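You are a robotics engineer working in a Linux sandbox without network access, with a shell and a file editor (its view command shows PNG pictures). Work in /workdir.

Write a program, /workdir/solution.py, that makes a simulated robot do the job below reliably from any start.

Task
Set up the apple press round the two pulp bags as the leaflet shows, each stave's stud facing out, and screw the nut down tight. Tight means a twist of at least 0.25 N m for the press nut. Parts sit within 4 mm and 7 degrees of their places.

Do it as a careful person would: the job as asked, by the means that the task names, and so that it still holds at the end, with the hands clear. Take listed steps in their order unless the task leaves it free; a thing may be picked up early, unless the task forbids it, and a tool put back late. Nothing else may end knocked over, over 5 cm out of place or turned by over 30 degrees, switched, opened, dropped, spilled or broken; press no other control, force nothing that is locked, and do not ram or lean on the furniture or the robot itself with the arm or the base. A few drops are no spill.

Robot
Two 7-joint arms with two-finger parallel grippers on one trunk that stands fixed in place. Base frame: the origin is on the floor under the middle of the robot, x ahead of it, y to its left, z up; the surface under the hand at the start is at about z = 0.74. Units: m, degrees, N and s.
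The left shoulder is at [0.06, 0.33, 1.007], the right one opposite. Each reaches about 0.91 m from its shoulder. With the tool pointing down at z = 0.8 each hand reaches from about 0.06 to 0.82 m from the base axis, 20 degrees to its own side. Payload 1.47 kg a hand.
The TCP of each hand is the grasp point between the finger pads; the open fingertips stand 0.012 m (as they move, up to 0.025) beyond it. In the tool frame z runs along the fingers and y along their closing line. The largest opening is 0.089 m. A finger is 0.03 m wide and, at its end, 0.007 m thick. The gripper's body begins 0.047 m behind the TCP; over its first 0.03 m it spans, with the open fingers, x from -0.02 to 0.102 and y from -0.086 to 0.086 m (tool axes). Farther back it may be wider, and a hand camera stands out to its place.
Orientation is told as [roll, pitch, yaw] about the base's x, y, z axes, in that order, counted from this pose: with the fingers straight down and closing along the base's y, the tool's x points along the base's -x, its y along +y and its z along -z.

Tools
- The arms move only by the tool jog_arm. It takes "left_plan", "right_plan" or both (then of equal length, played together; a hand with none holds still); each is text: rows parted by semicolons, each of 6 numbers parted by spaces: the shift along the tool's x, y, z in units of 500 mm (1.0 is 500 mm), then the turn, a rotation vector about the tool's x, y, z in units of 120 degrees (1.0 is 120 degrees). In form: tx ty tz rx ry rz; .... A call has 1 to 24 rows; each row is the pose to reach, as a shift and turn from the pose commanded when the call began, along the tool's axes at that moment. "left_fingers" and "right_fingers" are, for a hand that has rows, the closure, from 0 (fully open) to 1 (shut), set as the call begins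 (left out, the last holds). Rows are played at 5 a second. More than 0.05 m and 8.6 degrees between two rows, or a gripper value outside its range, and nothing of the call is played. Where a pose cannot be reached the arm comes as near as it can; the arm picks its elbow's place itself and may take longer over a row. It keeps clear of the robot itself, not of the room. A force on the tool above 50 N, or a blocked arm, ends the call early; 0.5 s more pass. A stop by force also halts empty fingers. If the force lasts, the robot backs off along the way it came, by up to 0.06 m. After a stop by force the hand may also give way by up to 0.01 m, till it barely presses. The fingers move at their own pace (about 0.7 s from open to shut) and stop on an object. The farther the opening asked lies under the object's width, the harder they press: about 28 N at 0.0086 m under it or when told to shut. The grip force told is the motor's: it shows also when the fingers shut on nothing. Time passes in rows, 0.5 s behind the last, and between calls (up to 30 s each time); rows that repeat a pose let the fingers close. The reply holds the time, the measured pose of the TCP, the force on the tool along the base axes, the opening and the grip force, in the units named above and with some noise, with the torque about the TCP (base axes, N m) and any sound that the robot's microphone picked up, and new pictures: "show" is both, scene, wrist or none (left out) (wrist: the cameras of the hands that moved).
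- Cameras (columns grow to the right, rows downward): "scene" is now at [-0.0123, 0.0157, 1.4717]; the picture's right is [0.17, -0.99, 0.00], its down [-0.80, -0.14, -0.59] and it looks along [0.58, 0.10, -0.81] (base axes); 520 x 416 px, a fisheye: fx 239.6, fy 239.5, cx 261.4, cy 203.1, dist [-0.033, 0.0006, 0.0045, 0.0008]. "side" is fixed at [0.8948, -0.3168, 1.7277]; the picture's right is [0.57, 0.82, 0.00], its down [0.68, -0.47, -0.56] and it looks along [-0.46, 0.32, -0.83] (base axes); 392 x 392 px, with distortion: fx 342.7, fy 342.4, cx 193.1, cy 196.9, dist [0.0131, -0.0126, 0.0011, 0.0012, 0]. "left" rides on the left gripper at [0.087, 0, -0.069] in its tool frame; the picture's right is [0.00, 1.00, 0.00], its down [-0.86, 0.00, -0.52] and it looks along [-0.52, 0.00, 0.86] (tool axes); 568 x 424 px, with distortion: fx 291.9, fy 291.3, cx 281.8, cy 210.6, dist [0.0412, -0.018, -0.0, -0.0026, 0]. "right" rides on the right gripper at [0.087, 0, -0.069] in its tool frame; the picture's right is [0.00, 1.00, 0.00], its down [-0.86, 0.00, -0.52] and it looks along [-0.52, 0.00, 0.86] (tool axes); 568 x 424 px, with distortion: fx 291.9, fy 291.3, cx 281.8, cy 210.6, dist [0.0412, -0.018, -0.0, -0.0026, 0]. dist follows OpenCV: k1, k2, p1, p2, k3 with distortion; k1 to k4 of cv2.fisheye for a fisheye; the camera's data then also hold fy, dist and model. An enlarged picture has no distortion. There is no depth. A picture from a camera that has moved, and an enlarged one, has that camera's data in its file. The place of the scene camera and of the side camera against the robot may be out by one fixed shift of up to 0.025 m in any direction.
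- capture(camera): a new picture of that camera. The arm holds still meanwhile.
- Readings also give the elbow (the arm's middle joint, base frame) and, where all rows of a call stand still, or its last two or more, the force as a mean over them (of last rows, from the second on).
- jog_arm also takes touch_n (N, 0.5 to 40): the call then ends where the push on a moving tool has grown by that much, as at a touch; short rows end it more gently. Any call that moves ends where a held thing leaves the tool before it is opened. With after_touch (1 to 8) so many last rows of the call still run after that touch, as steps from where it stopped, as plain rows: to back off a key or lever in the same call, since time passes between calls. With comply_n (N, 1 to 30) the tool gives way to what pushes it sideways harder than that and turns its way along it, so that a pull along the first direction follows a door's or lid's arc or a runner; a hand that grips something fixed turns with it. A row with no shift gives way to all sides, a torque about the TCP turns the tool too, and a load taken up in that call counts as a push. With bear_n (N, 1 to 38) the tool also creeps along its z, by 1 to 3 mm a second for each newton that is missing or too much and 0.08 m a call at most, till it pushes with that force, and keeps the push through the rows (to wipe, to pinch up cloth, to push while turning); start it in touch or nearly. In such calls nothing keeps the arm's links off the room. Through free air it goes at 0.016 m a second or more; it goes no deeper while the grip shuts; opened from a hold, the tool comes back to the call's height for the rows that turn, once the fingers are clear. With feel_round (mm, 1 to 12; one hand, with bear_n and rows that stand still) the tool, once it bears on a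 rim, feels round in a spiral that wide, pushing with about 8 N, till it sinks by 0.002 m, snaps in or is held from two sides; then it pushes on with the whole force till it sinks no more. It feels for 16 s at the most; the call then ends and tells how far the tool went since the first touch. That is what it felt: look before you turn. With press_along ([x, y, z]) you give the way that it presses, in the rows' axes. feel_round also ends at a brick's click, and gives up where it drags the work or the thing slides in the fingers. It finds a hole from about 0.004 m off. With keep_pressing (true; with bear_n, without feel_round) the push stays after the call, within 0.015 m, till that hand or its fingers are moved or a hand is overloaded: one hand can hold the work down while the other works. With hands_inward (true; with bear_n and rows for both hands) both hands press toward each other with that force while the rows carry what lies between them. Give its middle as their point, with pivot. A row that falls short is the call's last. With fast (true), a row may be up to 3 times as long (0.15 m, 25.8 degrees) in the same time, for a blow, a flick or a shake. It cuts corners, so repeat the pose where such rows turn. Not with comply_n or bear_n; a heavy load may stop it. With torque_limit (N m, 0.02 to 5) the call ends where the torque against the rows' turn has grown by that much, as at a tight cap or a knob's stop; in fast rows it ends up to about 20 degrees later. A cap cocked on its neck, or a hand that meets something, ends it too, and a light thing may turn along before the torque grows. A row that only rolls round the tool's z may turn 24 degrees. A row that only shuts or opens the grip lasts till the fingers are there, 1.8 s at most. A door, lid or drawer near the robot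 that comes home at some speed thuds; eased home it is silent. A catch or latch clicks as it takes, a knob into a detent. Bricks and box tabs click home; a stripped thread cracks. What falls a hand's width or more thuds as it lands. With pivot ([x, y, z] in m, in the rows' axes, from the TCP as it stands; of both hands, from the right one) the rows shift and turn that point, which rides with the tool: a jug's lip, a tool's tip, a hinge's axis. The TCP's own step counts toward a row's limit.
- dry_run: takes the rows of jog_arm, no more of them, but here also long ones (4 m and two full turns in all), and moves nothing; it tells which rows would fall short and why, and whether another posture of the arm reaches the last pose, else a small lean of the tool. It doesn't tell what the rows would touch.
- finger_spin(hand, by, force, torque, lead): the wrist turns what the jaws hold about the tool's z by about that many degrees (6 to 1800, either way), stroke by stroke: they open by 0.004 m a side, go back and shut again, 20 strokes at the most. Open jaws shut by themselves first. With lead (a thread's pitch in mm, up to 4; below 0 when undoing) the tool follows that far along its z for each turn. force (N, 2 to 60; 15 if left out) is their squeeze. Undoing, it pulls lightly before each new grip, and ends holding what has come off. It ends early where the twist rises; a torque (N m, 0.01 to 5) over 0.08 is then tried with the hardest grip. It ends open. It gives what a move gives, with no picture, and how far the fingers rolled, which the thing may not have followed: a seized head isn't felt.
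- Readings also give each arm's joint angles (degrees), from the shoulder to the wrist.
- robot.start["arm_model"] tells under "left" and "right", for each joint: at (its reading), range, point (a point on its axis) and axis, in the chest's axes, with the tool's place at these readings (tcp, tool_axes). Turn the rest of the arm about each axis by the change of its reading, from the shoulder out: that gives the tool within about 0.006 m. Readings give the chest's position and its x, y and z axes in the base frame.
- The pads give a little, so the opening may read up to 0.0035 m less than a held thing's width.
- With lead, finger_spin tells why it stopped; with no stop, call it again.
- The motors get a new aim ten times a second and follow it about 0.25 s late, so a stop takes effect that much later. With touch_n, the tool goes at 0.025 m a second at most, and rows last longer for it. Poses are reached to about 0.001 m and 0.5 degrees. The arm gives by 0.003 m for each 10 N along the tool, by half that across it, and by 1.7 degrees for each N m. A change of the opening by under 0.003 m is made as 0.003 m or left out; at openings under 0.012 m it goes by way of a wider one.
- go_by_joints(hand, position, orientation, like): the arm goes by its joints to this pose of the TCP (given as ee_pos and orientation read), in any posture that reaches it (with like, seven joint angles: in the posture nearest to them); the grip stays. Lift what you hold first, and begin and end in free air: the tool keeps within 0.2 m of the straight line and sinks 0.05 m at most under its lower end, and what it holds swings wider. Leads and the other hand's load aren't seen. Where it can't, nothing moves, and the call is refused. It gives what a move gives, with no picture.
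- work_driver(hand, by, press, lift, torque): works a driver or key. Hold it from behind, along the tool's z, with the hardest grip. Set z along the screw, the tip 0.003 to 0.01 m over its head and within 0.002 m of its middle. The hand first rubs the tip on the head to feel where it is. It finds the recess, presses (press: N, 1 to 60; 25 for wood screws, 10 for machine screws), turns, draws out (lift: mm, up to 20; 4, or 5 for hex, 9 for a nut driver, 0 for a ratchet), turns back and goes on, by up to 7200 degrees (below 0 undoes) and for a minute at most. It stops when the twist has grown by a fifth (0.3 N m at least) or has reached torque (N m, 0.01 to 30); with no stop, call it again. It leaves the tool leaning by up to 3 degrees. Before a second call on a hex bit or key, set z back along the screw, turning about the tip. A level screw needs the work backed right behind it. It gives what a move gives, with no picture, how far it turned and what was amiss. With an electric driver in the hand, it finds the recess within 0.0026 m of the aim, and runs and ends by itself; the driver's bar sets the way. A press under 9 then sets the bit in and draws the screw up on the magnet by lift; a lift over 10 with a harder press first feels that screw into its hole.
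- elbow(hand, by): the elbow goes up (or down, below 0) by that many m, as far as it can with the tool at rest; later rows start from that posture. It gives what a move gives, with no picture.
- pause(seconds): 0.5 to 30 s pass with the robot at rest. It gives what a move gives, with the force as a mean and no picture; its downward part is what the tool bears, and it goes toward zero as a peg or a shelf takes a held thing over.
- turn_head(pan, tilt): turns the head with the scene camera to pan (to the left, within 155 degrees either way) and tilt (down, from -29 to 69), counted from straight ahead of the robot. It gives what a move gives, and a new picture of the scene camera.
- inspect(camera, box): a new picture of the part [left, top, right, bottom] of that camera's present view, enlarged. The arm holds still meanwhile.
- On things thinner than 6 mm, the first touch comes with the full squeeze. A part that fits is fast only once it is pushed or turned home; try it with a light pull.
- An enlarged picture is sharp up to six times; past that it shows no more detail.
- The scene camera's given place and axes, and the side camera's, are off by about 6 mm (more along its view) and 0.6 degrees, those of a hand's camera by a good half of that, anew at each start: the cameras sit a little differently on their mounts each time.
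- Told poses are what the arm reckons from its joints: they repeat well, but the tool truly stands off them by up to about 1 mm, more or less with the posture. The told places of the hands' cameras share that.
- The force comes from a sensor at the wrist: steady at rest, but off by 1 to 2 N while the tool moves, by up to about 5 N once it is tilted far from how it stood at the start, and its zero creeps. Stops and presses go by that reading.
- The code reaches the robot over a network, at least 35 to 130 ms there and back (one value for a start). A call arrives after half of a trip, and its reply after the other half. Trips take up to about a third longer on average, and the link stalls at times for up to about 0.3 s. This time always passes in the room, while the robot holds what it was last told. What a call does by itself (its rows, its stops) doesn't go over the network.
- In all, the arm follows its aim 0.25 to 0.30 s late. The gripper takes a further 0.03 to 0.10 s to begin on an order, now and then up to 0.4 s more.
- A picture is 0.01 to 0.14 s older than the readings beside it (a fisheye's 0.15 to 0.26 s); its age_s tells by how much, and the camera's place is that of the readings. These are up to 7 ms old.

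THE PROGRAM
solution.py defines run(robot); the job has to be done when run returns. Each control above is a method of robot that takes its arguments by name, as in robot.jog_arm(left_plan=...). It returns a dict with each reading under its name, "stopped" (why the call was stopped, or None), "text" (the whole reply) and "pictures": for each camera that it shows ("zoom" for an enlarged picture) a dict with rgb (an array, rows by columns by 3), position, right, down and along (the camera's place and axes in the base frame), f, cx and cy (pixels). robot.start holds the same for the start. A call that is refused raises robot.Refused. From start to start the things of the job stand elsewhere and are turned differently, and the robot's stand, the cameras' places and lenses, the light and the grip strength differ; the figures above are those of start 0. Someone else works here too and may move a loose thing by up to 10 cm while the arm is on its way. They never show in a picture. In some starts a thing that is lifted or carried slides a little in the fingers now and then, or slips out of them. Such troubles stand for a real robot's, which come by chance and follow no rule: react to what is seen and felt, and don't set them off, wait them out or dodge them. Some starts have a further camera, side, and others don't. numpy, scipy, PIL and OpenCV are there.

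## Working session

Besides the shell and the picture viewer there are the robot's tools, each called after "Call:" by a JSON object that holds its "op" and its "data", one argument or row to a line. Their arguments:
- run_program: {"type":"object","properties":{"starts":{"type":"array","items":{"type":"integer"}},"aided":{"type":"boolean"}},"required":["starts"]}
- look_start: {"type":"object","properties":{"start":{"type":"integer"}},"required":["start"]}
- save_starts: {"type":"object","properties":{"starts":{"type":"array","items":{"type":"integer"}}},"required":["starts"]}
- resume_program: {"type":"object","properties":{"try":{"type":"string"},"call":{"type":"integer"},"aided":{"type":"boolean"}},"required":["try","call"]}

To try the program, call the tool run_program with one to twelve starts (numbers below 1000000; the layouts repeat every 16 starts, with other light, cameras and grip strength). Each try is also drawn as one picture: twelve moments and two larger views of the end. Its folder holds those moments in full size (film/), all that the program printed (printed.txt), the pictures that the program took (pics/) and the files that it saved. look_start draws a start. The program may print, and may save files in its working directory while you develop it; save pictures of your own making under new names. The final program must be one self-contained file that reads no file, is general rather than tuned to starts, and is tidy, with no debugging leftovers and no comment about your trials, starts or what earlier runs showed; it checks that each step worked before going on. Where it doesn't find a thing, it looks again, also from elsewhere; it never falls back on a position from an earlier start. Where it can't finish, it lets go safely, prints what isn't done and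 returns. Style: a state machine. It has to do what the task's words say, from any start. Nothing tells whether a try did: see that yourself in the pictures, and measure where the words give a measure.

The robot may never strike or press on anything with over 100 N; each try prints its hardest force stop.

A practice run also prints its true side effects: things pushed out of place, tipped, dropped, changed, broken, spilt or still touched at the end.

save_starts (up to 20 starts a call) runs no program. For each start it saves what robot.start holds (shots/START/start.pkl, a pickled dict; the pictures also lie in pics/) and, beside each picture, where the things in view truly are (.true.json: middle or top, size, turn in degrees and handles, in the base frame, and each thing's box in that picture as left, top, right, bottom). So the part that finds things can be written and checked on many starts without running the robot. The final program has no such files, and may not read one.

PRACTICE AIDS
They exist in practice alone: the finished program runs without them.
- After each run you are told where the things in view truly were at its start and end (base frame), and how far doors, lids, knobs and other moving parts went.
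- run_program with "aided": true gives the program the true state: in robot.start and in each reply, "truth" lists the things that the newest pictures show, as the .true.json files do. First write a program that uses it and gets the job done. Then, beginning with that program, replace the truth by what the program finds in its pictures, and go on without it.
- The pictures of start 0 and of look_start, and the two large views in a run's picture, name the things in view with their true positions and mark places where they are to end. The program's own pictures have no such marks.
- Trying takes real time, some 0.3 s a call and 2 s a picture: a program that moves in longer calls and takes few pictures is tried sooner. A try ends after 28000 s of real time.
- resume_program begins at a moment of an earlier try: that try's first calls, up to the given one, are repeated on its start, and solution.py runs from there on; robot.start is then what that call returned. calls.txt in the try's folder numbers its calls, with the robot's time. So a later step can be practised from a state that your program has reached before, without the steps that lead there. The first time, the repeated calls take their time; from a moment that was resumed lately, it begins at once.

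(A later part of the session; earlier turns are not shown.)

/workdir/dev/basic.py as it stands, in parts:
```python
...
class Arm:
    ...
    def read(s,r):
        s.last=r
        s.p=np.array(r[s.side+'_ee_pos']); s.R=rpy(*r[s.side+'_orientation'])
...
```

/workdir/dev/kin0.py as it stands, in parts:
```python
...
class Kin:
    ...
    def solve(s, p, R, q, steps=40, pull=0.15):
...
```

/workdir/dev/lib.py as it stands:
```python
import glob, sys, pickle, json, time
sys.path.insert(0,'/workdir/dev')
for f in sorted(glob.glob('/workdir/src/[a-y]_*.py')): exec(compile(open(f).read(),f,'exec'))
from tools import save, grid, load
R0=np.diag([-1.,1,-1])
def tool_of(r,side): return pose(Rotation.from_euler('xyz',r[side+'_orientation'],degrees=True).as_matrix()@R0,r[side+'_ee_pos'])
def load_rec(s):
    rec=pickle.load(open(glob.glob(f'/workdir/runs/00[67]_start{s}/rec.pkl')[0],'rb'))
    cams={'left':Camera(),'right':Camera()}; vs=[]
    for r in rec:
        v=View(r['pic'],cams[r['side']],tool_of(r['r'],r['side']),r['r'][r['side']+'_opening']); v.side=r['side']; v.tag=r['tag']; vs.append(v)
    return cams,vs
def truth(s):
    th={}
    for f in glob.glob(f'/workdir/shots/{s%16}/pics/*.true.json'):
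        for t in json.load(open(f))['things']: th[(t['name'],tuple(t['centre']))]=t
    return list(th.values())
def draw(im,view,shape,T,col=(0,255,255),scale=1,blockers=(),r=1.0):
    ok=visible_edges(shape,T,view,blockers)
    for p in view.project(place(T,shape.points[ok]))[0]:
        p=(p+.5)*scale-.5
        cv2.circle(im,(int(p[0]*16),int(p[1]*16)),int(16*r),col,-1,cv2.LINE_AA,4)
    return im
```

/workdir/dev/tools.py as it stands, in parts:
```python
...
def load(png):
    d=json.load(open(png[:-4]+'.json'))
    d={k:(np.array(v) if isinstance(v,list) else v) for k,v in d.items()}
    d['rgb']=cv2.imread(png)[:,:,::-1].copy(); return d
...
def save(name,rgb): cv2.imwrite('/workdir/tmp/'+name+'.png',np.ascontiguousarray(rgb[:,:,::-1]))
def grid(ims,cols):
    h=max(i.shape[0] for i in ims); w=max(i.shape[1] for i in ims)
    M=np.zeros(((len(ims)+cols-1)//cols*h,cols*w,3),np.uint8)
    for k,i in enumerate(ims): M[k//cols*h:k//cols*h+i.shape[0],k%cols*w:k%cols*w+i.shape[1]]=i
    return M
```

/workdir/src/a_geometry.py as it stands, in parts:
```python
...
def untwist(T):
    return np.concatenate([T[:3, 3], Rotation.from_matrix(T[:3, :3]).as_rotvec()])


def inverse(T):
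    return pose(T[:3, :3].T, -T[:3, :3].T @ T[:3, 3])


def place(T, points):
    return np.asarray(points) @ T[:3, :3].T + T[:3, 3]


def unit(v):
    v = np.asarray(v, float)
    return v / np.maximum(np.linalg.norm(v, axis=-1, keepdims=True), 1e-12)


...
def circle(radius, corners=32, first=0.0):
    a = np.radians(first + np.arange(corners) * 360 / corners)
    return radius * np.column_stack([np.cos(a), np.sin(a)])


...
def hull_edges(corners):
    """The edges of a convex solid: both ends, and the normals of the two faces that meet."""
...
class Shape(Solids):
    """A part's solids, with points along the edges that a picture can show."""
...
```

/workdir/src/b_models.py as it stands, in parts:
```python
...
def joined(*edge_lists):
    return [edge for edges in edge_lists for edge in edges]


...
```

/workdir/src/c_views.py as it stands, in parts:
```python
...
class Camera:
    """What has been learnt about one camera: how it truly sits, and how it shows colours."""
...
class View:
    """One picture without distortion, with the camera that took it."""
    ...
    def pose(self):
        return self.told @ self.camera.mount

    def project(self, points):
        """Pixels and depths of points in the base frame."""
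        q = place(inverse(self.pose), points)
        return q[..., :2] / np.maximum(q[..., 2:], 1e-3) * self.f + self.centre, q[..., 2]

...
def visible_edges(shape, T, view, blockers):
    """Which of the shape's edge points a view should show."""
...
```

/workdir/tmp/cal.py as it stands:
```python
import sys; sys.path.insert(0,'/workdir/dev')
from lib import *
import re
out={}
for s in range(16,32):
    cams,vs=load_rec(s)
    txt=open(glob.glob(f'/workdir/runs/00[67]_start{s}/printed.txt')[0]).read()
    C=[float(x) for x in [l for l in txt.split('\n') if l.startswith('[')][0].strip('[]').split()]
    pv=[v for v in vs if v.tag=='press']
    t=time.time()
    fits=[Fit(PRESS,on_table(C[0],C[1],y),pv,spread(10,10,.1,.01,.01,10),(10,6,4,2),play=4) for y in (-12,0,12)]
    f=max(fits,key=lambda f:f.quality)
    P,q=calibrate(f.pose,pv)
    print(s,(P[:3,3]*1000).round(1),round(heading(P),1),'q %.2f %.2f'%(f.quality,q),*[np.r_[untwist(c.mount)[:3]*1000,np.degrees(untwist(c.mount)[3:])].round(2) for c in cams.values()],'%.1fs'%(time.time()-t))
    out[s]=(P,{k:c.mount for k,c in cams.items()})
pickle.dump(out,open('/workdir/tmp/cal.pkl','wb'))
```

```bash
cd /workdir; cat > tmp/t1.py <<'E'
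import sys; sys.path.insert(0,'/workdir/dev')
from lib import *
for s in range(0,6):
    st=pickle.load(open(f'/workdir/shots/{s}/start.pkl','rb'))
    if s==0: print(st.keys(), st['pictures']['left'].keys())
    for side in ('left','right'):
        p=st['pictures'][side]; T=tool_of(st,side)
        v=View(p,Camera()); print(s,side,np.round(untwist(inverse(T)@v.told),4),p['f'],p['cx'],p['cy'],p['rgb'].shape)
rec=pickle.load(open('runs/006_start16/rec.pkl','rb')); print(rec[0]['r'], {k:v for k,v in rec[0]['pic'].items() if k!='rgb'})
E
python3 tmp/t1.py
```

```text
dict_keys(['stopped', 'text', 't', 'left_ee_pos', 'left_orientation', 'left_contact_force', 'left_moment', 'left_opening', 'left_gripper_force', 'left_joint angles', 'left_elbow', 'right_ee_pos', 'right_orientation', 'right_contact_force', 'right_moment', 'right_opening', 'right_gripper_force', 'right_joint angles', 'right_elbow', 'chest position', 'chest axes', 'head pan, tilt', 'pictures', 'arm_model']) dict_keys(['position', 'right', 'down', 'along', 'f', 'cx', 'cy', 'fy', 'dist', 'model', 'age_s', 'rgb'])
0 left [ 0.0859  0.0002 -0.0692 -0.4266 -0.4264  1.5314] 291.9 281.8 210.6 (424, 568, 3)
0 right [ 0.0861  0.0008 -0.0687 -0.4257 -0.427   1.5303] 291.9 281.8 210.6 (424, 568, 3)
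1 left [ 0.0871  0.001  -0.0693 -0.427  -0.4277  1.5289] 291.9 281.8 210.6 (424, 568, 3)
1 right [ 0.0874  0.0009 -0.0682 -0.4272 -0.427   1.5286] 291.9 281.8 210.6 (424, 568, 3)
2 left [ 0.0869 -0.0003 -0.0693 -0.4272 -0.4257  1.5287] 291.9 281.8 210.6 (424, 568, 3)
2 right [ 0.0867 -0.0005 -0.0687 -0.4291 -0.4255  1.5296] 291.9 281.8 210.6 (424, 568, 3)
3 left [ 0.0871 -0.0007 -0.0691 -0.4279 -0.4274  1.5286] 291.9 281.8 210.6 (424, 568, 3)
3 right [ 0.0866 -0.0007 -0.0685 -0.4266 -0.4267  1.5298] 291.9 281.8 210.6 (424, 568, 3)
4 left [ 0.0858 -0.0005 -0.0695 -0.4258 -0.4257  1.5289] 291.9 281.8 210.6 (424, 568, 3)
4 right [ 0.0859 -0.0002 -0.0686 -0.4267 -0.4257  1.5291] 291.9 281.8 210.6 (424, 568, 3)
5 left [ 0.0861 -0.0009 -0.0692 -0.4266 -0.4247  1.5291] 291.9 281.8 210.6 (424, 568, 3)
5 right [ 0.0858 -0.0003 -0.0687 -0.4257 -0.4251  1.5279] 291.9 281.8 210.6 (424, 568, 3)
{'stopped': None, 'text': 'taken', 'taken': ''} {'position': array([ 0.3593, -0.5808,  1.1796]), 'right': array([ 0.0362, -0.9699, -0.2408]), 'down': array([-0.9992, -0.0316, -0.0228]), 'along': array([ 0.0146,  0.2415, -0.9703]), 'f': 291.9, 'cx': 281.8, 'cy': 210.6, 'fy': 291.3, 'dist': array([ 0.0412, -0.018 , -0.    , -0.0026,  0.    ]), 'model': 'radial', 'age_s': 0.116}
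```

```bash
cd /workdir; python3 - <<'E'
import re
s=open('dev/lib.py').read()
s=s.replace("""        v=View(r['pic'],cams[r['side']],tool_of(r['r'],r['side']),r['r'][r['side']+'_opening']); v.side""","""        v=View(r['pic'],cams[r['side']],None,0.0889); v.tool=v.told@inverse(NOM); v.side""")
s=s.replace("def load_rec(s):","NOM=pose(np.array([[0,1,0],[-0.8556,0,-0.5176],[-0.5176,0,0.8556]]).T,[0.087,0,-0.069])\ndef load_rec(s):")
open('dev/lib.py','w').write(s)
E
cat > tmp/t1.py <<'E'
import sys; sys.path.insert(0,'/workdir/dev')
from lib import *
cams,vs=load_rec(16)
print([ (v.tag,v.rgb.shape,v.f) for v in vs])
save('a',grid([v.rgb for v in vs if v.tag=='survey'][:9],3))
save('b',grid([v.rgb for v in vs if v.tag=='press'],3))
E
python3 tmp/t1.py; python3 tmp/cal.py
```

```text
[('survey', (424, 568, 3), 291.9), ('survey', (424, 568, 3), 291.9), ('survey', (424, 568, 3), 291.9), ('survey', (424, 568, 3), 291.9), ('survey', (424, 568, 3), 291.9), ('survey', (424, 568, 3), 291.9), ('survey', (424, 568, 3), 291.9), ('survey', (424, 568, 3), 291.9), ('survey', (424, 568, 3), 291.9), ('survey', (424, 568, 3), 291.9), ('press', (421, 568, 3), 691.1), ('press', (421, 568, 3), 687.4), ('press', (421, 568, 3), 687.4), ('press', (421, 568, 3), 691.1), ('press', (421, 568, 3), 691.1), ('press', (421, 568, 3), 691.1)]
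16 [483.9  50.3 740. ] -0.0 q 0.95 0.96 [-2.63 -0.14  1.62 -0.21  0.05  0.08] [-0.11  0.45  1.66 -0.21  0.06 -0.05] 0.4s
17 [ 534.2 -100.4  740. ] -0.1 q 0.96 0.97 [ 1.68 -1.86 -3.9   0.22 -0.02  0.02] [ 1.47  0.01  0.63 -0.13 -0.16  0.09] 0.4s
18 [484.    1.5 740. ] 0.0 q 0.95 0.85 [ 0.54 -0.1  -0.7   0.11  0.06 -0.05] [ 1.27 -1.37 -4.49  0.11  0.36  0.02] 0.4s
19 [ 483.8 -100.8  739.9] 0.1 q 0.91 0.92 [ 3.16 -0.89 -1.28 -0.3   0.27  0.18] [ 2.12  1.34 -6.69 -0.02  0.09 -0.1 ] 0.4s
20 [484.5   0.4 740.1] 0.2 q 0.96 0.96 [ 1.32  0.97  4.55 -0.05  0.07  0.12] [ 0.28  1.04  4.6  -0.07  0.01 -0.06] 0.4s
21 [485.1 100.6 740. ] -0.1 q 0.96 0.96 [-1.72 -0.77  0.83 -0.05  0.12 -0.08] [-1.26 -3.63  1.37  0.09 -0.04  0.03] 0.4s
22 [535.3 100.1 739.9] -0.2 q 0.96 0.97 [-0.92  1.34  2.16 -0.11  0.01 -0.15] [-1.4   0.28 -9.03  0.11  0.16  0.07] 0.4s
23 [534.1 -50.9 740.1] 0.1 q 0.95 0.96 [ 2.24  0.14  9.17 -0.1  -0.18  0.09] [ 2.79 -5.15  2.15  0.05  0.05  0.09] 0.4s
24 [534.9 -51.6 740. ] -0.5 q 0.95 0.96 [-1.29 -2.74 -0.53 -0.57 -0.2  -0.1 ] [0.4  1.39 0.31 0.09 0.01 0.04] 0.4s
25 [535.3 -50.5 740. ] 0.3 q 0.87 0.96 [ 0.97 -1.89  2.82  0.07 -0.16  0.24] [ 0.53  1.81  6.03 -0.38  0.13 -0.05] 0.4s
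26 [485.7  99.3 740. ] -0.1 q 0.94 0.96 [ 3.03  1.5   5.37 -0.27 -0.08 -0.22] [-1.24 -3.37  2.16  0.18  0.09  0.2 ] 0.4s
27 [534.9   1.1 739.9] 0.3 q 0.95 0.96 [ 0.25  2.56 -4.37 -0.11  0.16 -0.17] [-0.68 -0.7  -4.41 -0.3   0.05  0.24] 0.4s
28 [485.4  -1.  740. ] 0.2 q 0.95 0.86 [-4.34  0.46 -2.23 -0.01  0.16  0.1 ] [-3.09  1.07 -6.86  0.04 -0.06 -0.02] 0.4s
29 [484.6  -0.8 739.9] -0.0 q 0.97 0.97 [ 1.1  -0.73 -8.74 -0.02 -0.19  0.01] [-1.94  0.67 -0.28  0.07 -0.11 -0.04] 0.4s
30 [483.7  -0.5 740. ] -0.2 q 0.96 0.97 [-1.61  0.68  2.43  0.12  0.02  0.04] [-0.41  2.78 -0.64  0.03  0.22 -0.08] 0.5s
31 [584.3 -50.6 740. ] 0.1 q 0.75 0.97 [ 0.06 -3.01  0.38  0.07  0.04 -0.02] [-4.6   1.4  -0.52 -0.06  0.03  0.05] 0.5s
```

View /workdir/tmp/a.png

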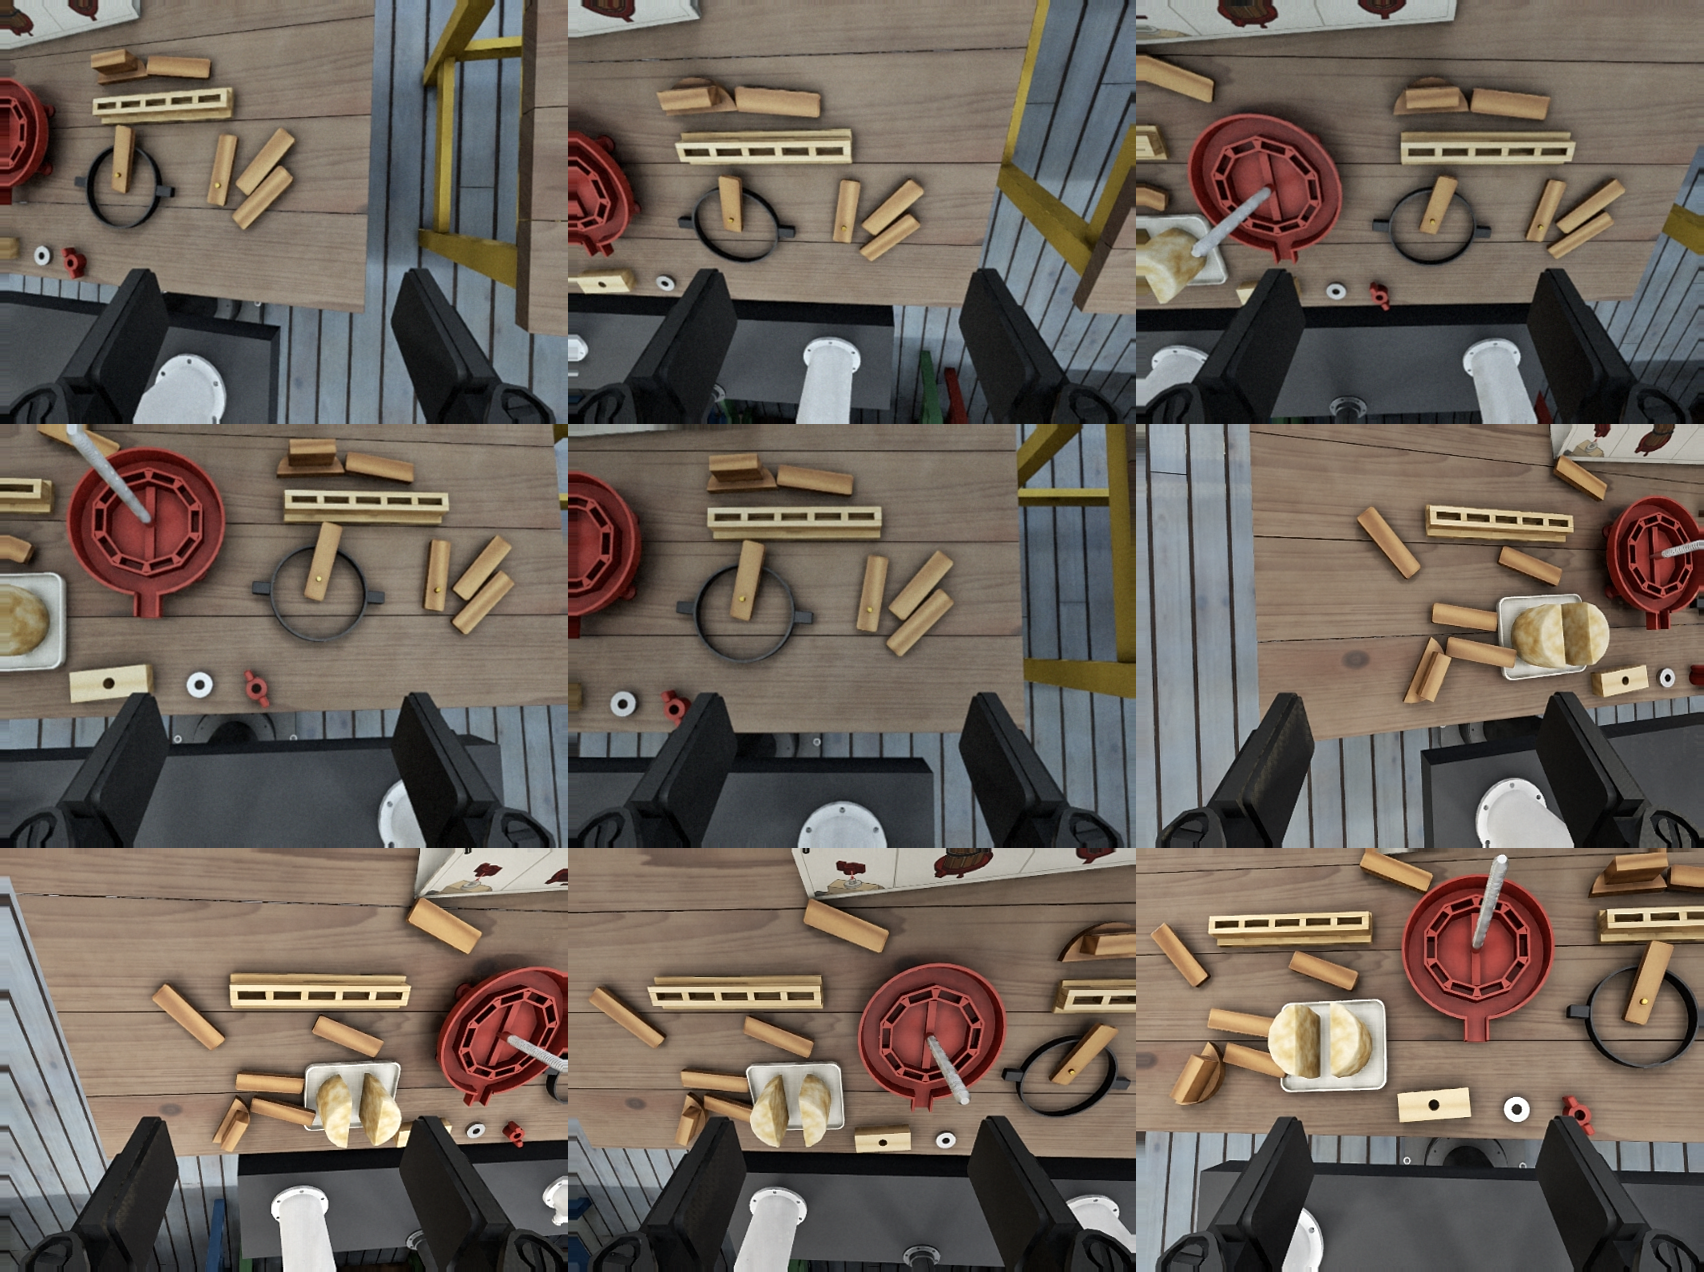

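View /workdir/tmp/b.png

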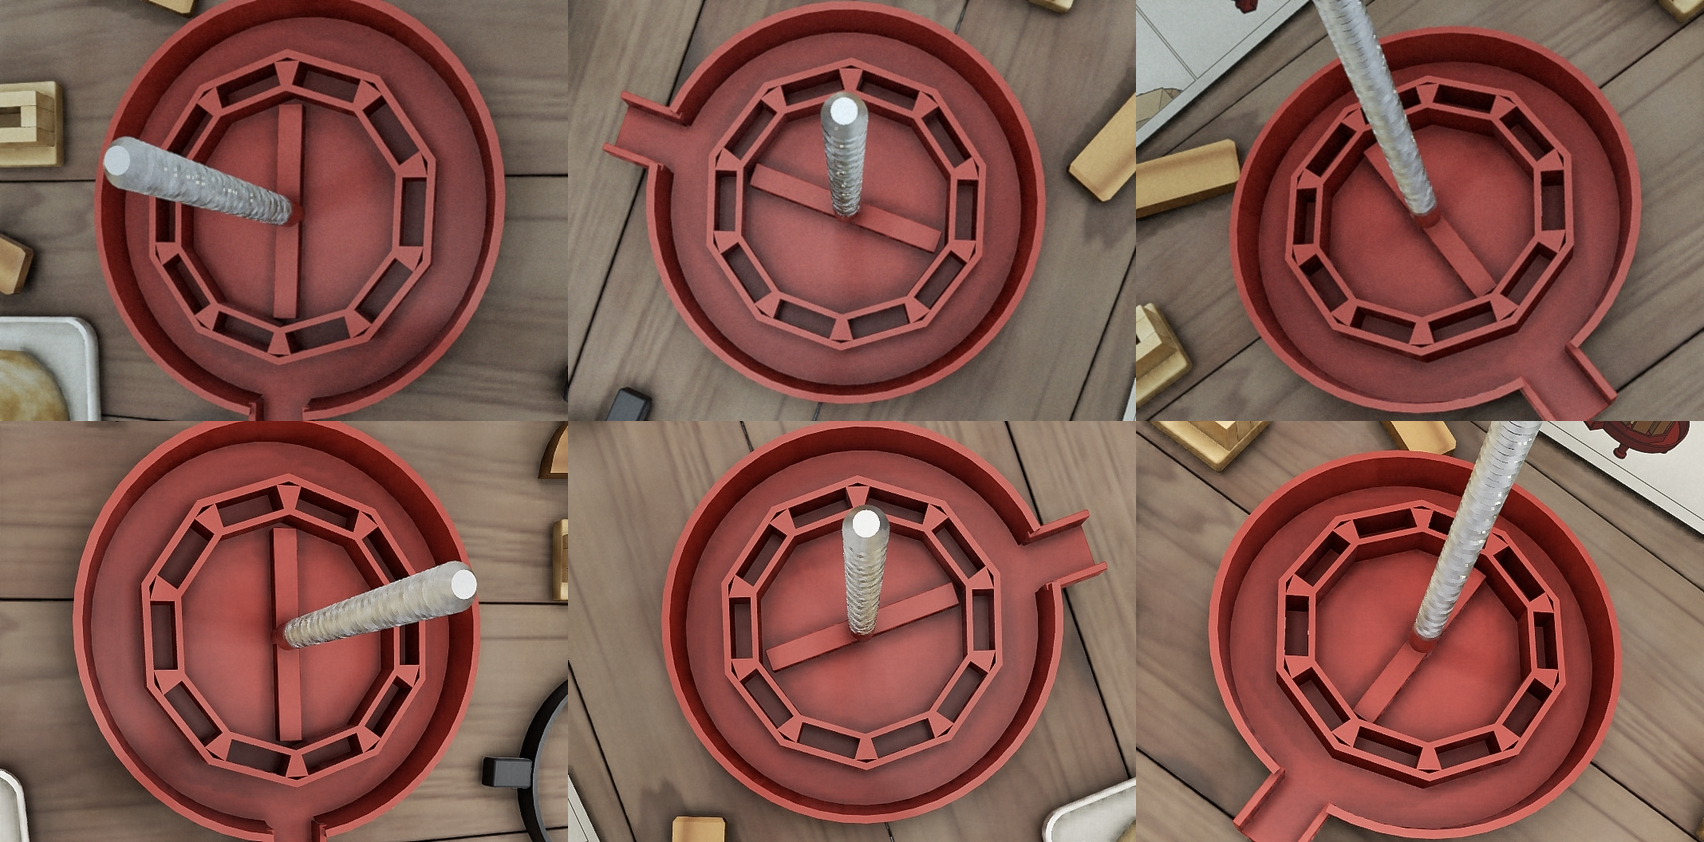

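```bash
cd /workdir; cat > tmp/t1.py <<'E'
import sys; sys.path.insert(0,'/workdir/dev')
from lib import *
cal=pickle.load(open('tmp/cal.pkl','rb'))
ims=[]
F=Shape([box(-15,15,44.45,51,-26,13),box(-15,15,-51,-44.45,-26,13)],joined(hull_edges(box(-15,15,44.45,51,-26,13)),hull_edges(box(-15,15,-51,-44.45,-26,13))),2)
for s in (16,23):
    cams,vs=load_rec(s)
    for k in cams: cams[k].mount=cal[s][1][k]
    for i in (3,8):
        v=vs[i]; im=cv2.resize(((v.rgb/255.)**0.5*255).astype(np.uint8),None,fx=3,fy=3,interpolation=cv2.INTER_CUBIC)
        T=v.tool; v.tool=None
        draw(im,v,F,T,scale=3,r=1.2); ims.append(im[750:])
save('a',grid(ims[:3],1))
E
python3 tmp/t1.py; ls runs/005_start0/pics
```

```text
000_left.json
000_left.png
000_right.json
000_right.png
000_scene.json
000_scene.png
000_side.json
000_side.png
005_right.json
005_right.png
007_right.json
007_right.png
010_right.json
010_right.png
012_right.json
012_right.png
016_left.json
016_left.png
018_left.json
018_left.png
021_left.json
021_left.png
023_left.json
023_left.png
031_right.json
031_right.png
032_zoom.json
032_zoom.png
035_right.json
035_right.png
036_zoom.json
036_zoom.png
040_right.json
040_right.png
041_zoom.json
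041_zoom.png
044_right.json
044_right.png
045_zoom.json
045_zoom.png
048_right.json
048_right.png
049_zoom.json
049_zoom.png
051_right.json
051_right.png
052_zoom.json
052_zoom.png
```

View /workdir/tmp/a.png

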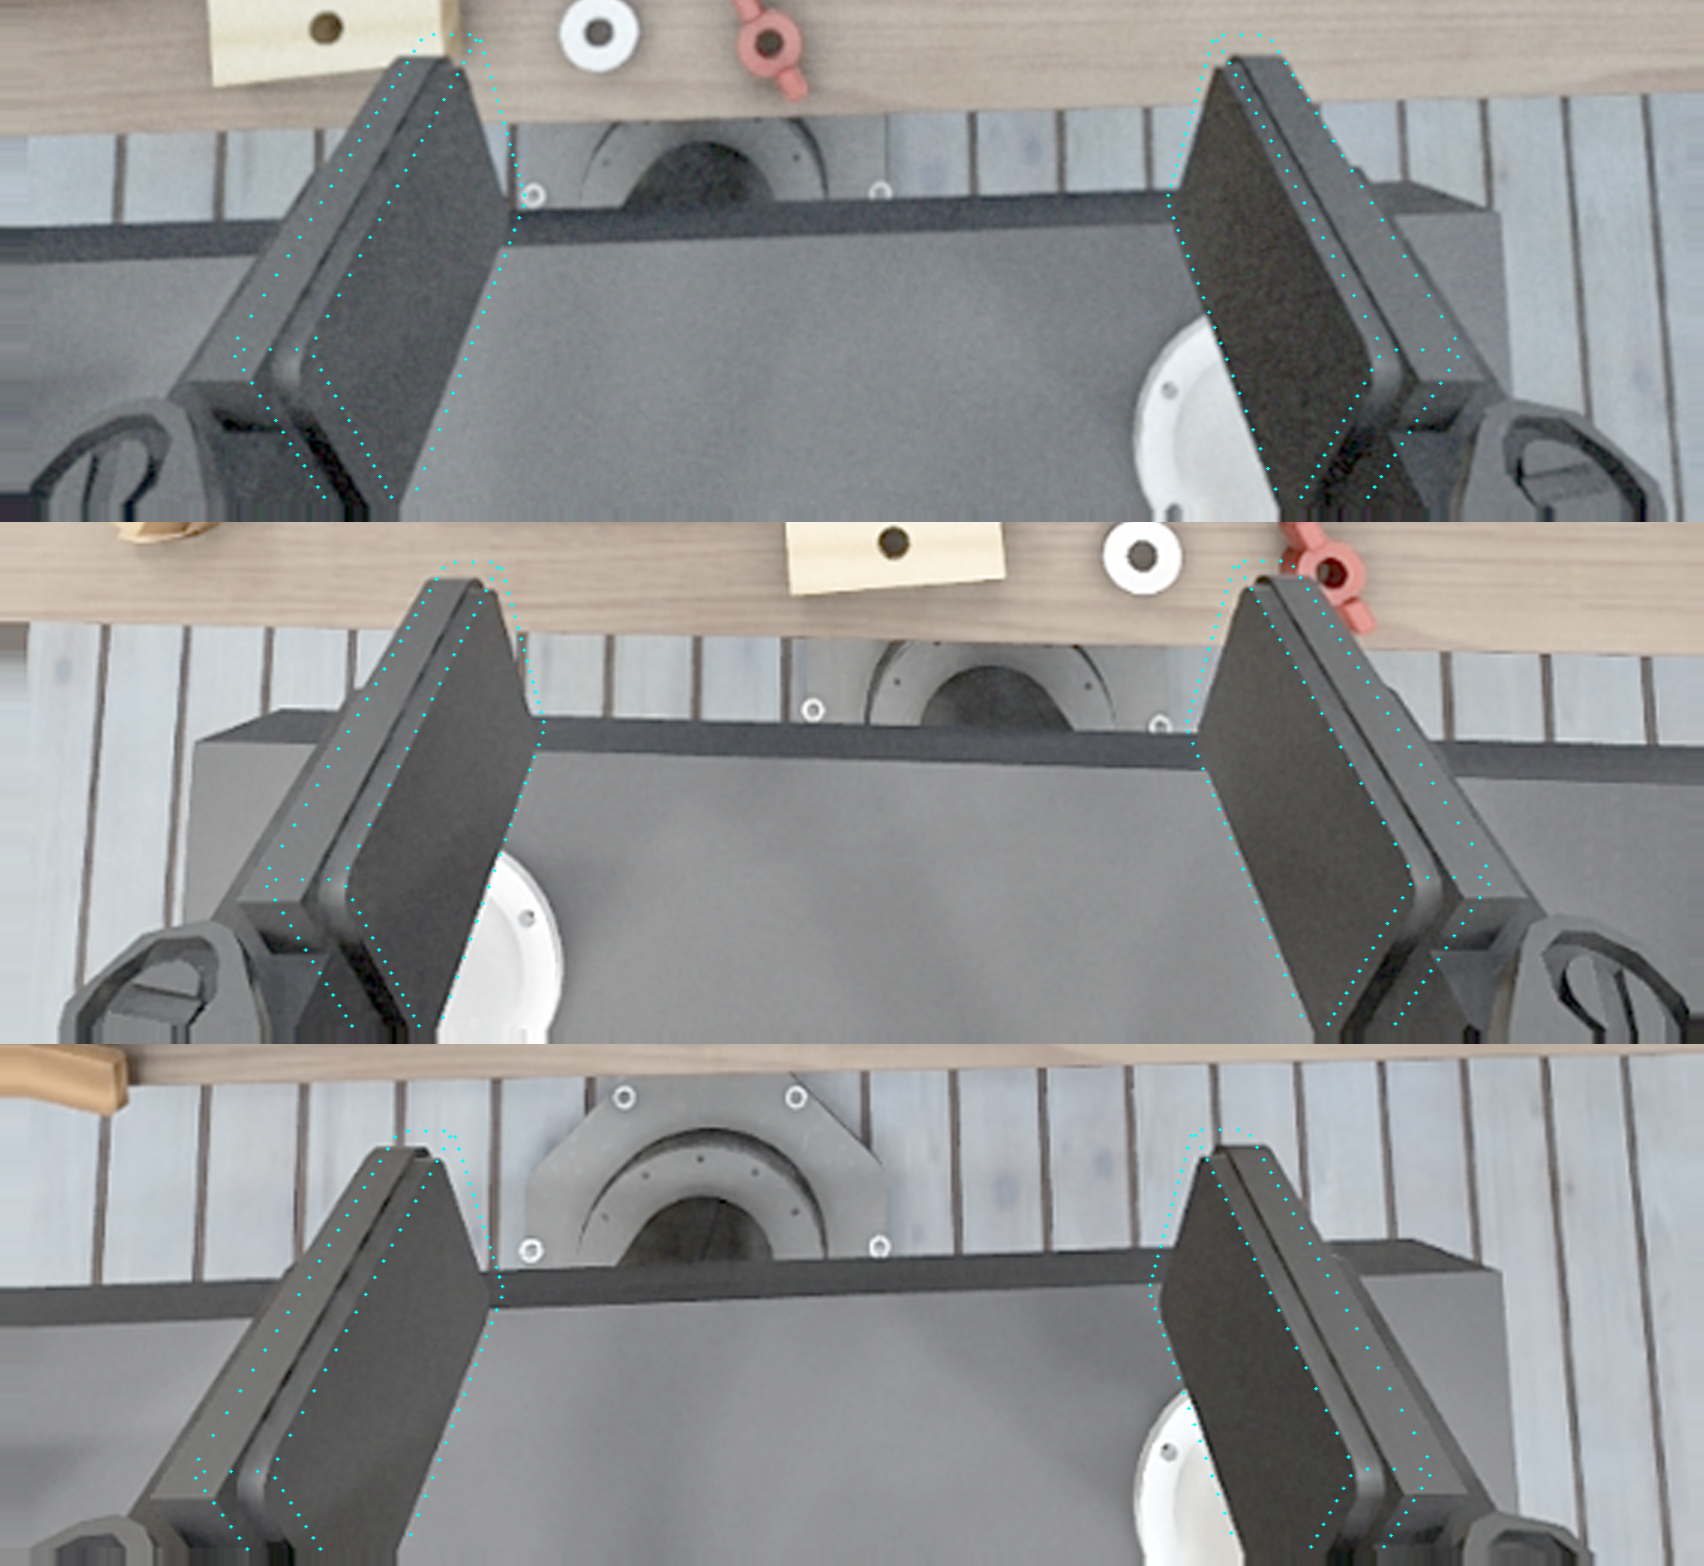

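```bash
cd /workdir; cat >> dev/lib.py <<'E'
def load_cal(s):
    cal=pickle.load(open('/workdir/tmp/cal.pkl','rb'))
    cams,vs=load_rec(s)
    for k in cams: cams[k].mount=cal[s][1][k]
    return cal[s][0],cams,vs
def onz(v,uv,z):
    d=v.pose[:3,:3]@np.r_[(np.array(uv,float)-v.centre)/v.f,1]; e=v.pose[:3,3]
    return e+d*(z-e[2])/d[2]
def tri(vs,uvs):
    M=np.zeros((3,3));b=np.zeros(3)
    for v,uv in zip(vs,uvs):
        d=unit(v.pose[:3,:3]@np.r_[(np.array(uv,float)-v.centre)/v.f,1]);Q=np.eye(3)-np.outer(d,d);M+=Q;b+=Q@v.pose[:3,3]
    P=np.linalg.solve(M,b); return P,np.array([np.linalg.norm(v.project(P)[0]-uv) for v,uv in zip(vs,uvs)])
def crop(v,P,half,scale):
    u=v.project(np.array(P))[0].round().astype(int)
    M=np.array([[scale,0,(half-u[0]+.5)*scale-.5],[0,scale,(half-u[1]+.5)*scale-.5]],float)
    return cv2.warpAffine(v.rgb,M,(2*half*scale,2*half*scale),flags=cv2.INTER_CUBIC),M
def cropdraw(v,P,half,scale,items,r=1.0):
    im,M=crop(v,P,half,scale)
    for shape,T in items:
        ok=visible_edges(shape,T,v,())
        for p in v.project(place(T,shape.points[ok]))[0]:
            p=M@np.r_[p,1]; cv2.circle(im,(int(p[0]*16),int(p[1]*16)),int(16*r),(0,255,255),-1,cv2.LINE_AA,4)
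    return im
def edges_of(*pieces): return joined(*[hull_edges(p) for p in pieces])
E
cat > tmp/t1.py <<'E'
import sys; sys.path.insert(0,'/workdir/dev')
from lib import *
P,cams,vs=load_cal(16)
v=vs[8]
a=onz(v,(1210-1136,917-848),0.775); b=onz(v,(1370-1136,912-848),0.775); print(a,b)
c=(a+b)/2
ims=[crop(vs[i],c,100,4)[0] for i in (5,6,7,8,9)]+[crop(vs[13+2],P[:3,3]+[.05,.1,.02],100,4)[0]]
save('a',grid(ims,2)[:1600])
print(len(glob.glob('runs/004_start0/pics/*.png')))
E
python3 tmp/t1.py
```

```text
[0.5471 0.449  0.775 ] [0.5471 0.2019 0.775 ]
74
```

View /workdir/tmp/a.png

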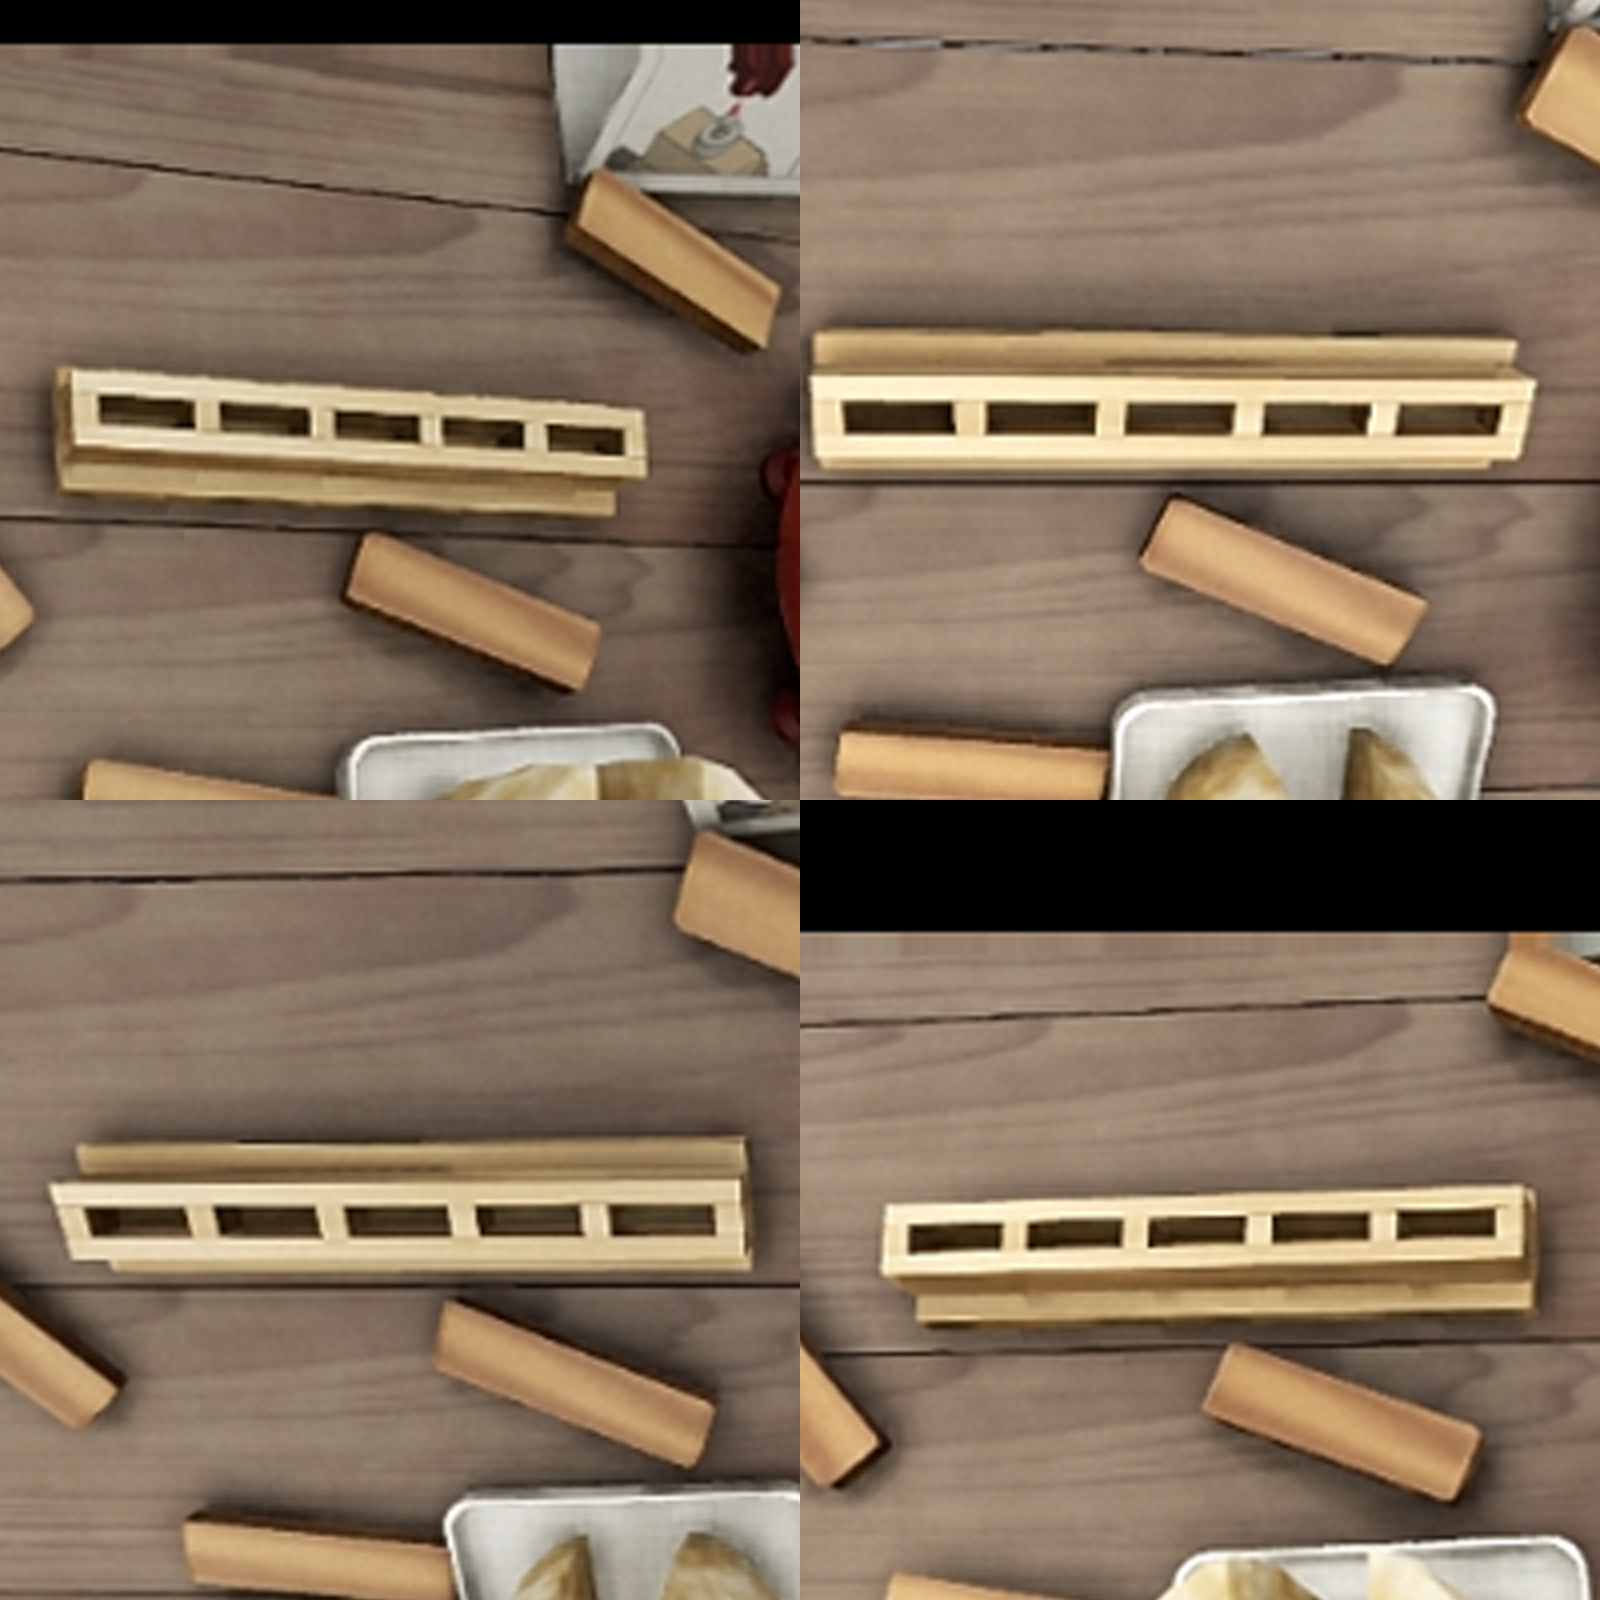

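```bash
cd /workdir; cat > tmp/t1.py <<'E'
import sys; sys.path.insert(0,'/workdir/dev')
from lib import *
P,cams,vs=load_cal(16)
v=vs[8]
a=onz(v,(1210-1136,917-848),0.775); b=onz(v,(1370-1136,912-848),0.775)
c=(a+b)/2
V=[vs[i] for i in (5,6,7,8)]; Ms=[crop(v,c,100,4)[1] for v in V]
def T(pts):
    vv=[];uu=[]
    for p in pts:
        k=(p[0]//800)+2*(p[1]//800); q=np.array(p)%800
        vv.append(V[k]); uu.append((q-Ms[k][:,2])/4)
    X,e=tri(vv,uu); return ((X-[0,0,.74])*1000).round(1),e.round(1)
print('top far left',T([(73,370),(808,374),(50,1184),(888,1205)]))
print('top far right',T([(644,410),(1536,380),(740,1180),(1523,1186)]))
print('top near left',T([(75,445),(814,457),(72,1258),(883,1275)]))
print('top near right',T([(648,476),(1524,457),(742,1259),(1524,1256)]))
print('base far left',T([(815,331),(77,1146)]))
print('base far right',T([(1516,340),(745,1136),(1534,1190)]))
print('base near right',T([(614,512),(751,1268),(1533,1308)]))
print('base near left',T([(62,488),(917,1320),(113,1270)]))
print('slot1 far left',T([(99,395),(843,402),(86,1208),(909,1224)]))
print('slot1 near right',T([(194,430),(956,434),(193,1238),(1002,1251)]))
print('slot5 far right',T([(624,428),(1502,404),(715,1204),(1495,1208)]))
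P,cams,vs=load_cal(16)
c=np.array([.35,.22,.76])
ims=[crop(vs[i],c,66,6)[0] for i in (5,7,8,9)]
save('a',grid(ims,2)[:1600])
E
python3 tmp/t1.py
```

```text
top far left (array([553.3, 456.1,  27.8]), array([0.5, 0.9, 0.4, 0.1]))
top far right (array([553.4, 206. ,  27.3]), array([0.1, 0.4, 0.4, 0.2]))
top near left (array([525.5, 456.3,  27.7]), array([0.3, 0.3, 0.3, 0.2]))
top near right (array([525.7, 205.5,  28.3]), array([0.4, 1.2, 0.9, 0.3]))
base far left (array([563.4, 455.5,   8.9]), array([0.5, 0.5]))
base far right (array([564. , 206.4,   7.5]), array([0.3, 0.5, 0.4]))
base near right (array([516.1, 206.4,   8.1]), array([0.4, 0.2, 0.4]))
base near left (array([515.9, 456. ,   9.4]), array([0.1, 0.1, 0.2]))
slot1 far left (array([544.6, 445.8,  28.2]), array([0.2, 0.3, 0.5, 0.5]))
slot1 near right (array([533.5, 408.4,  27.7]), array([0.1, 0.5, 0.4, 0.1]))
slot5 far right (array([545.1, 216.1,  27.2]), array([0.2, 0.3, 0.7, 0.4]))
```

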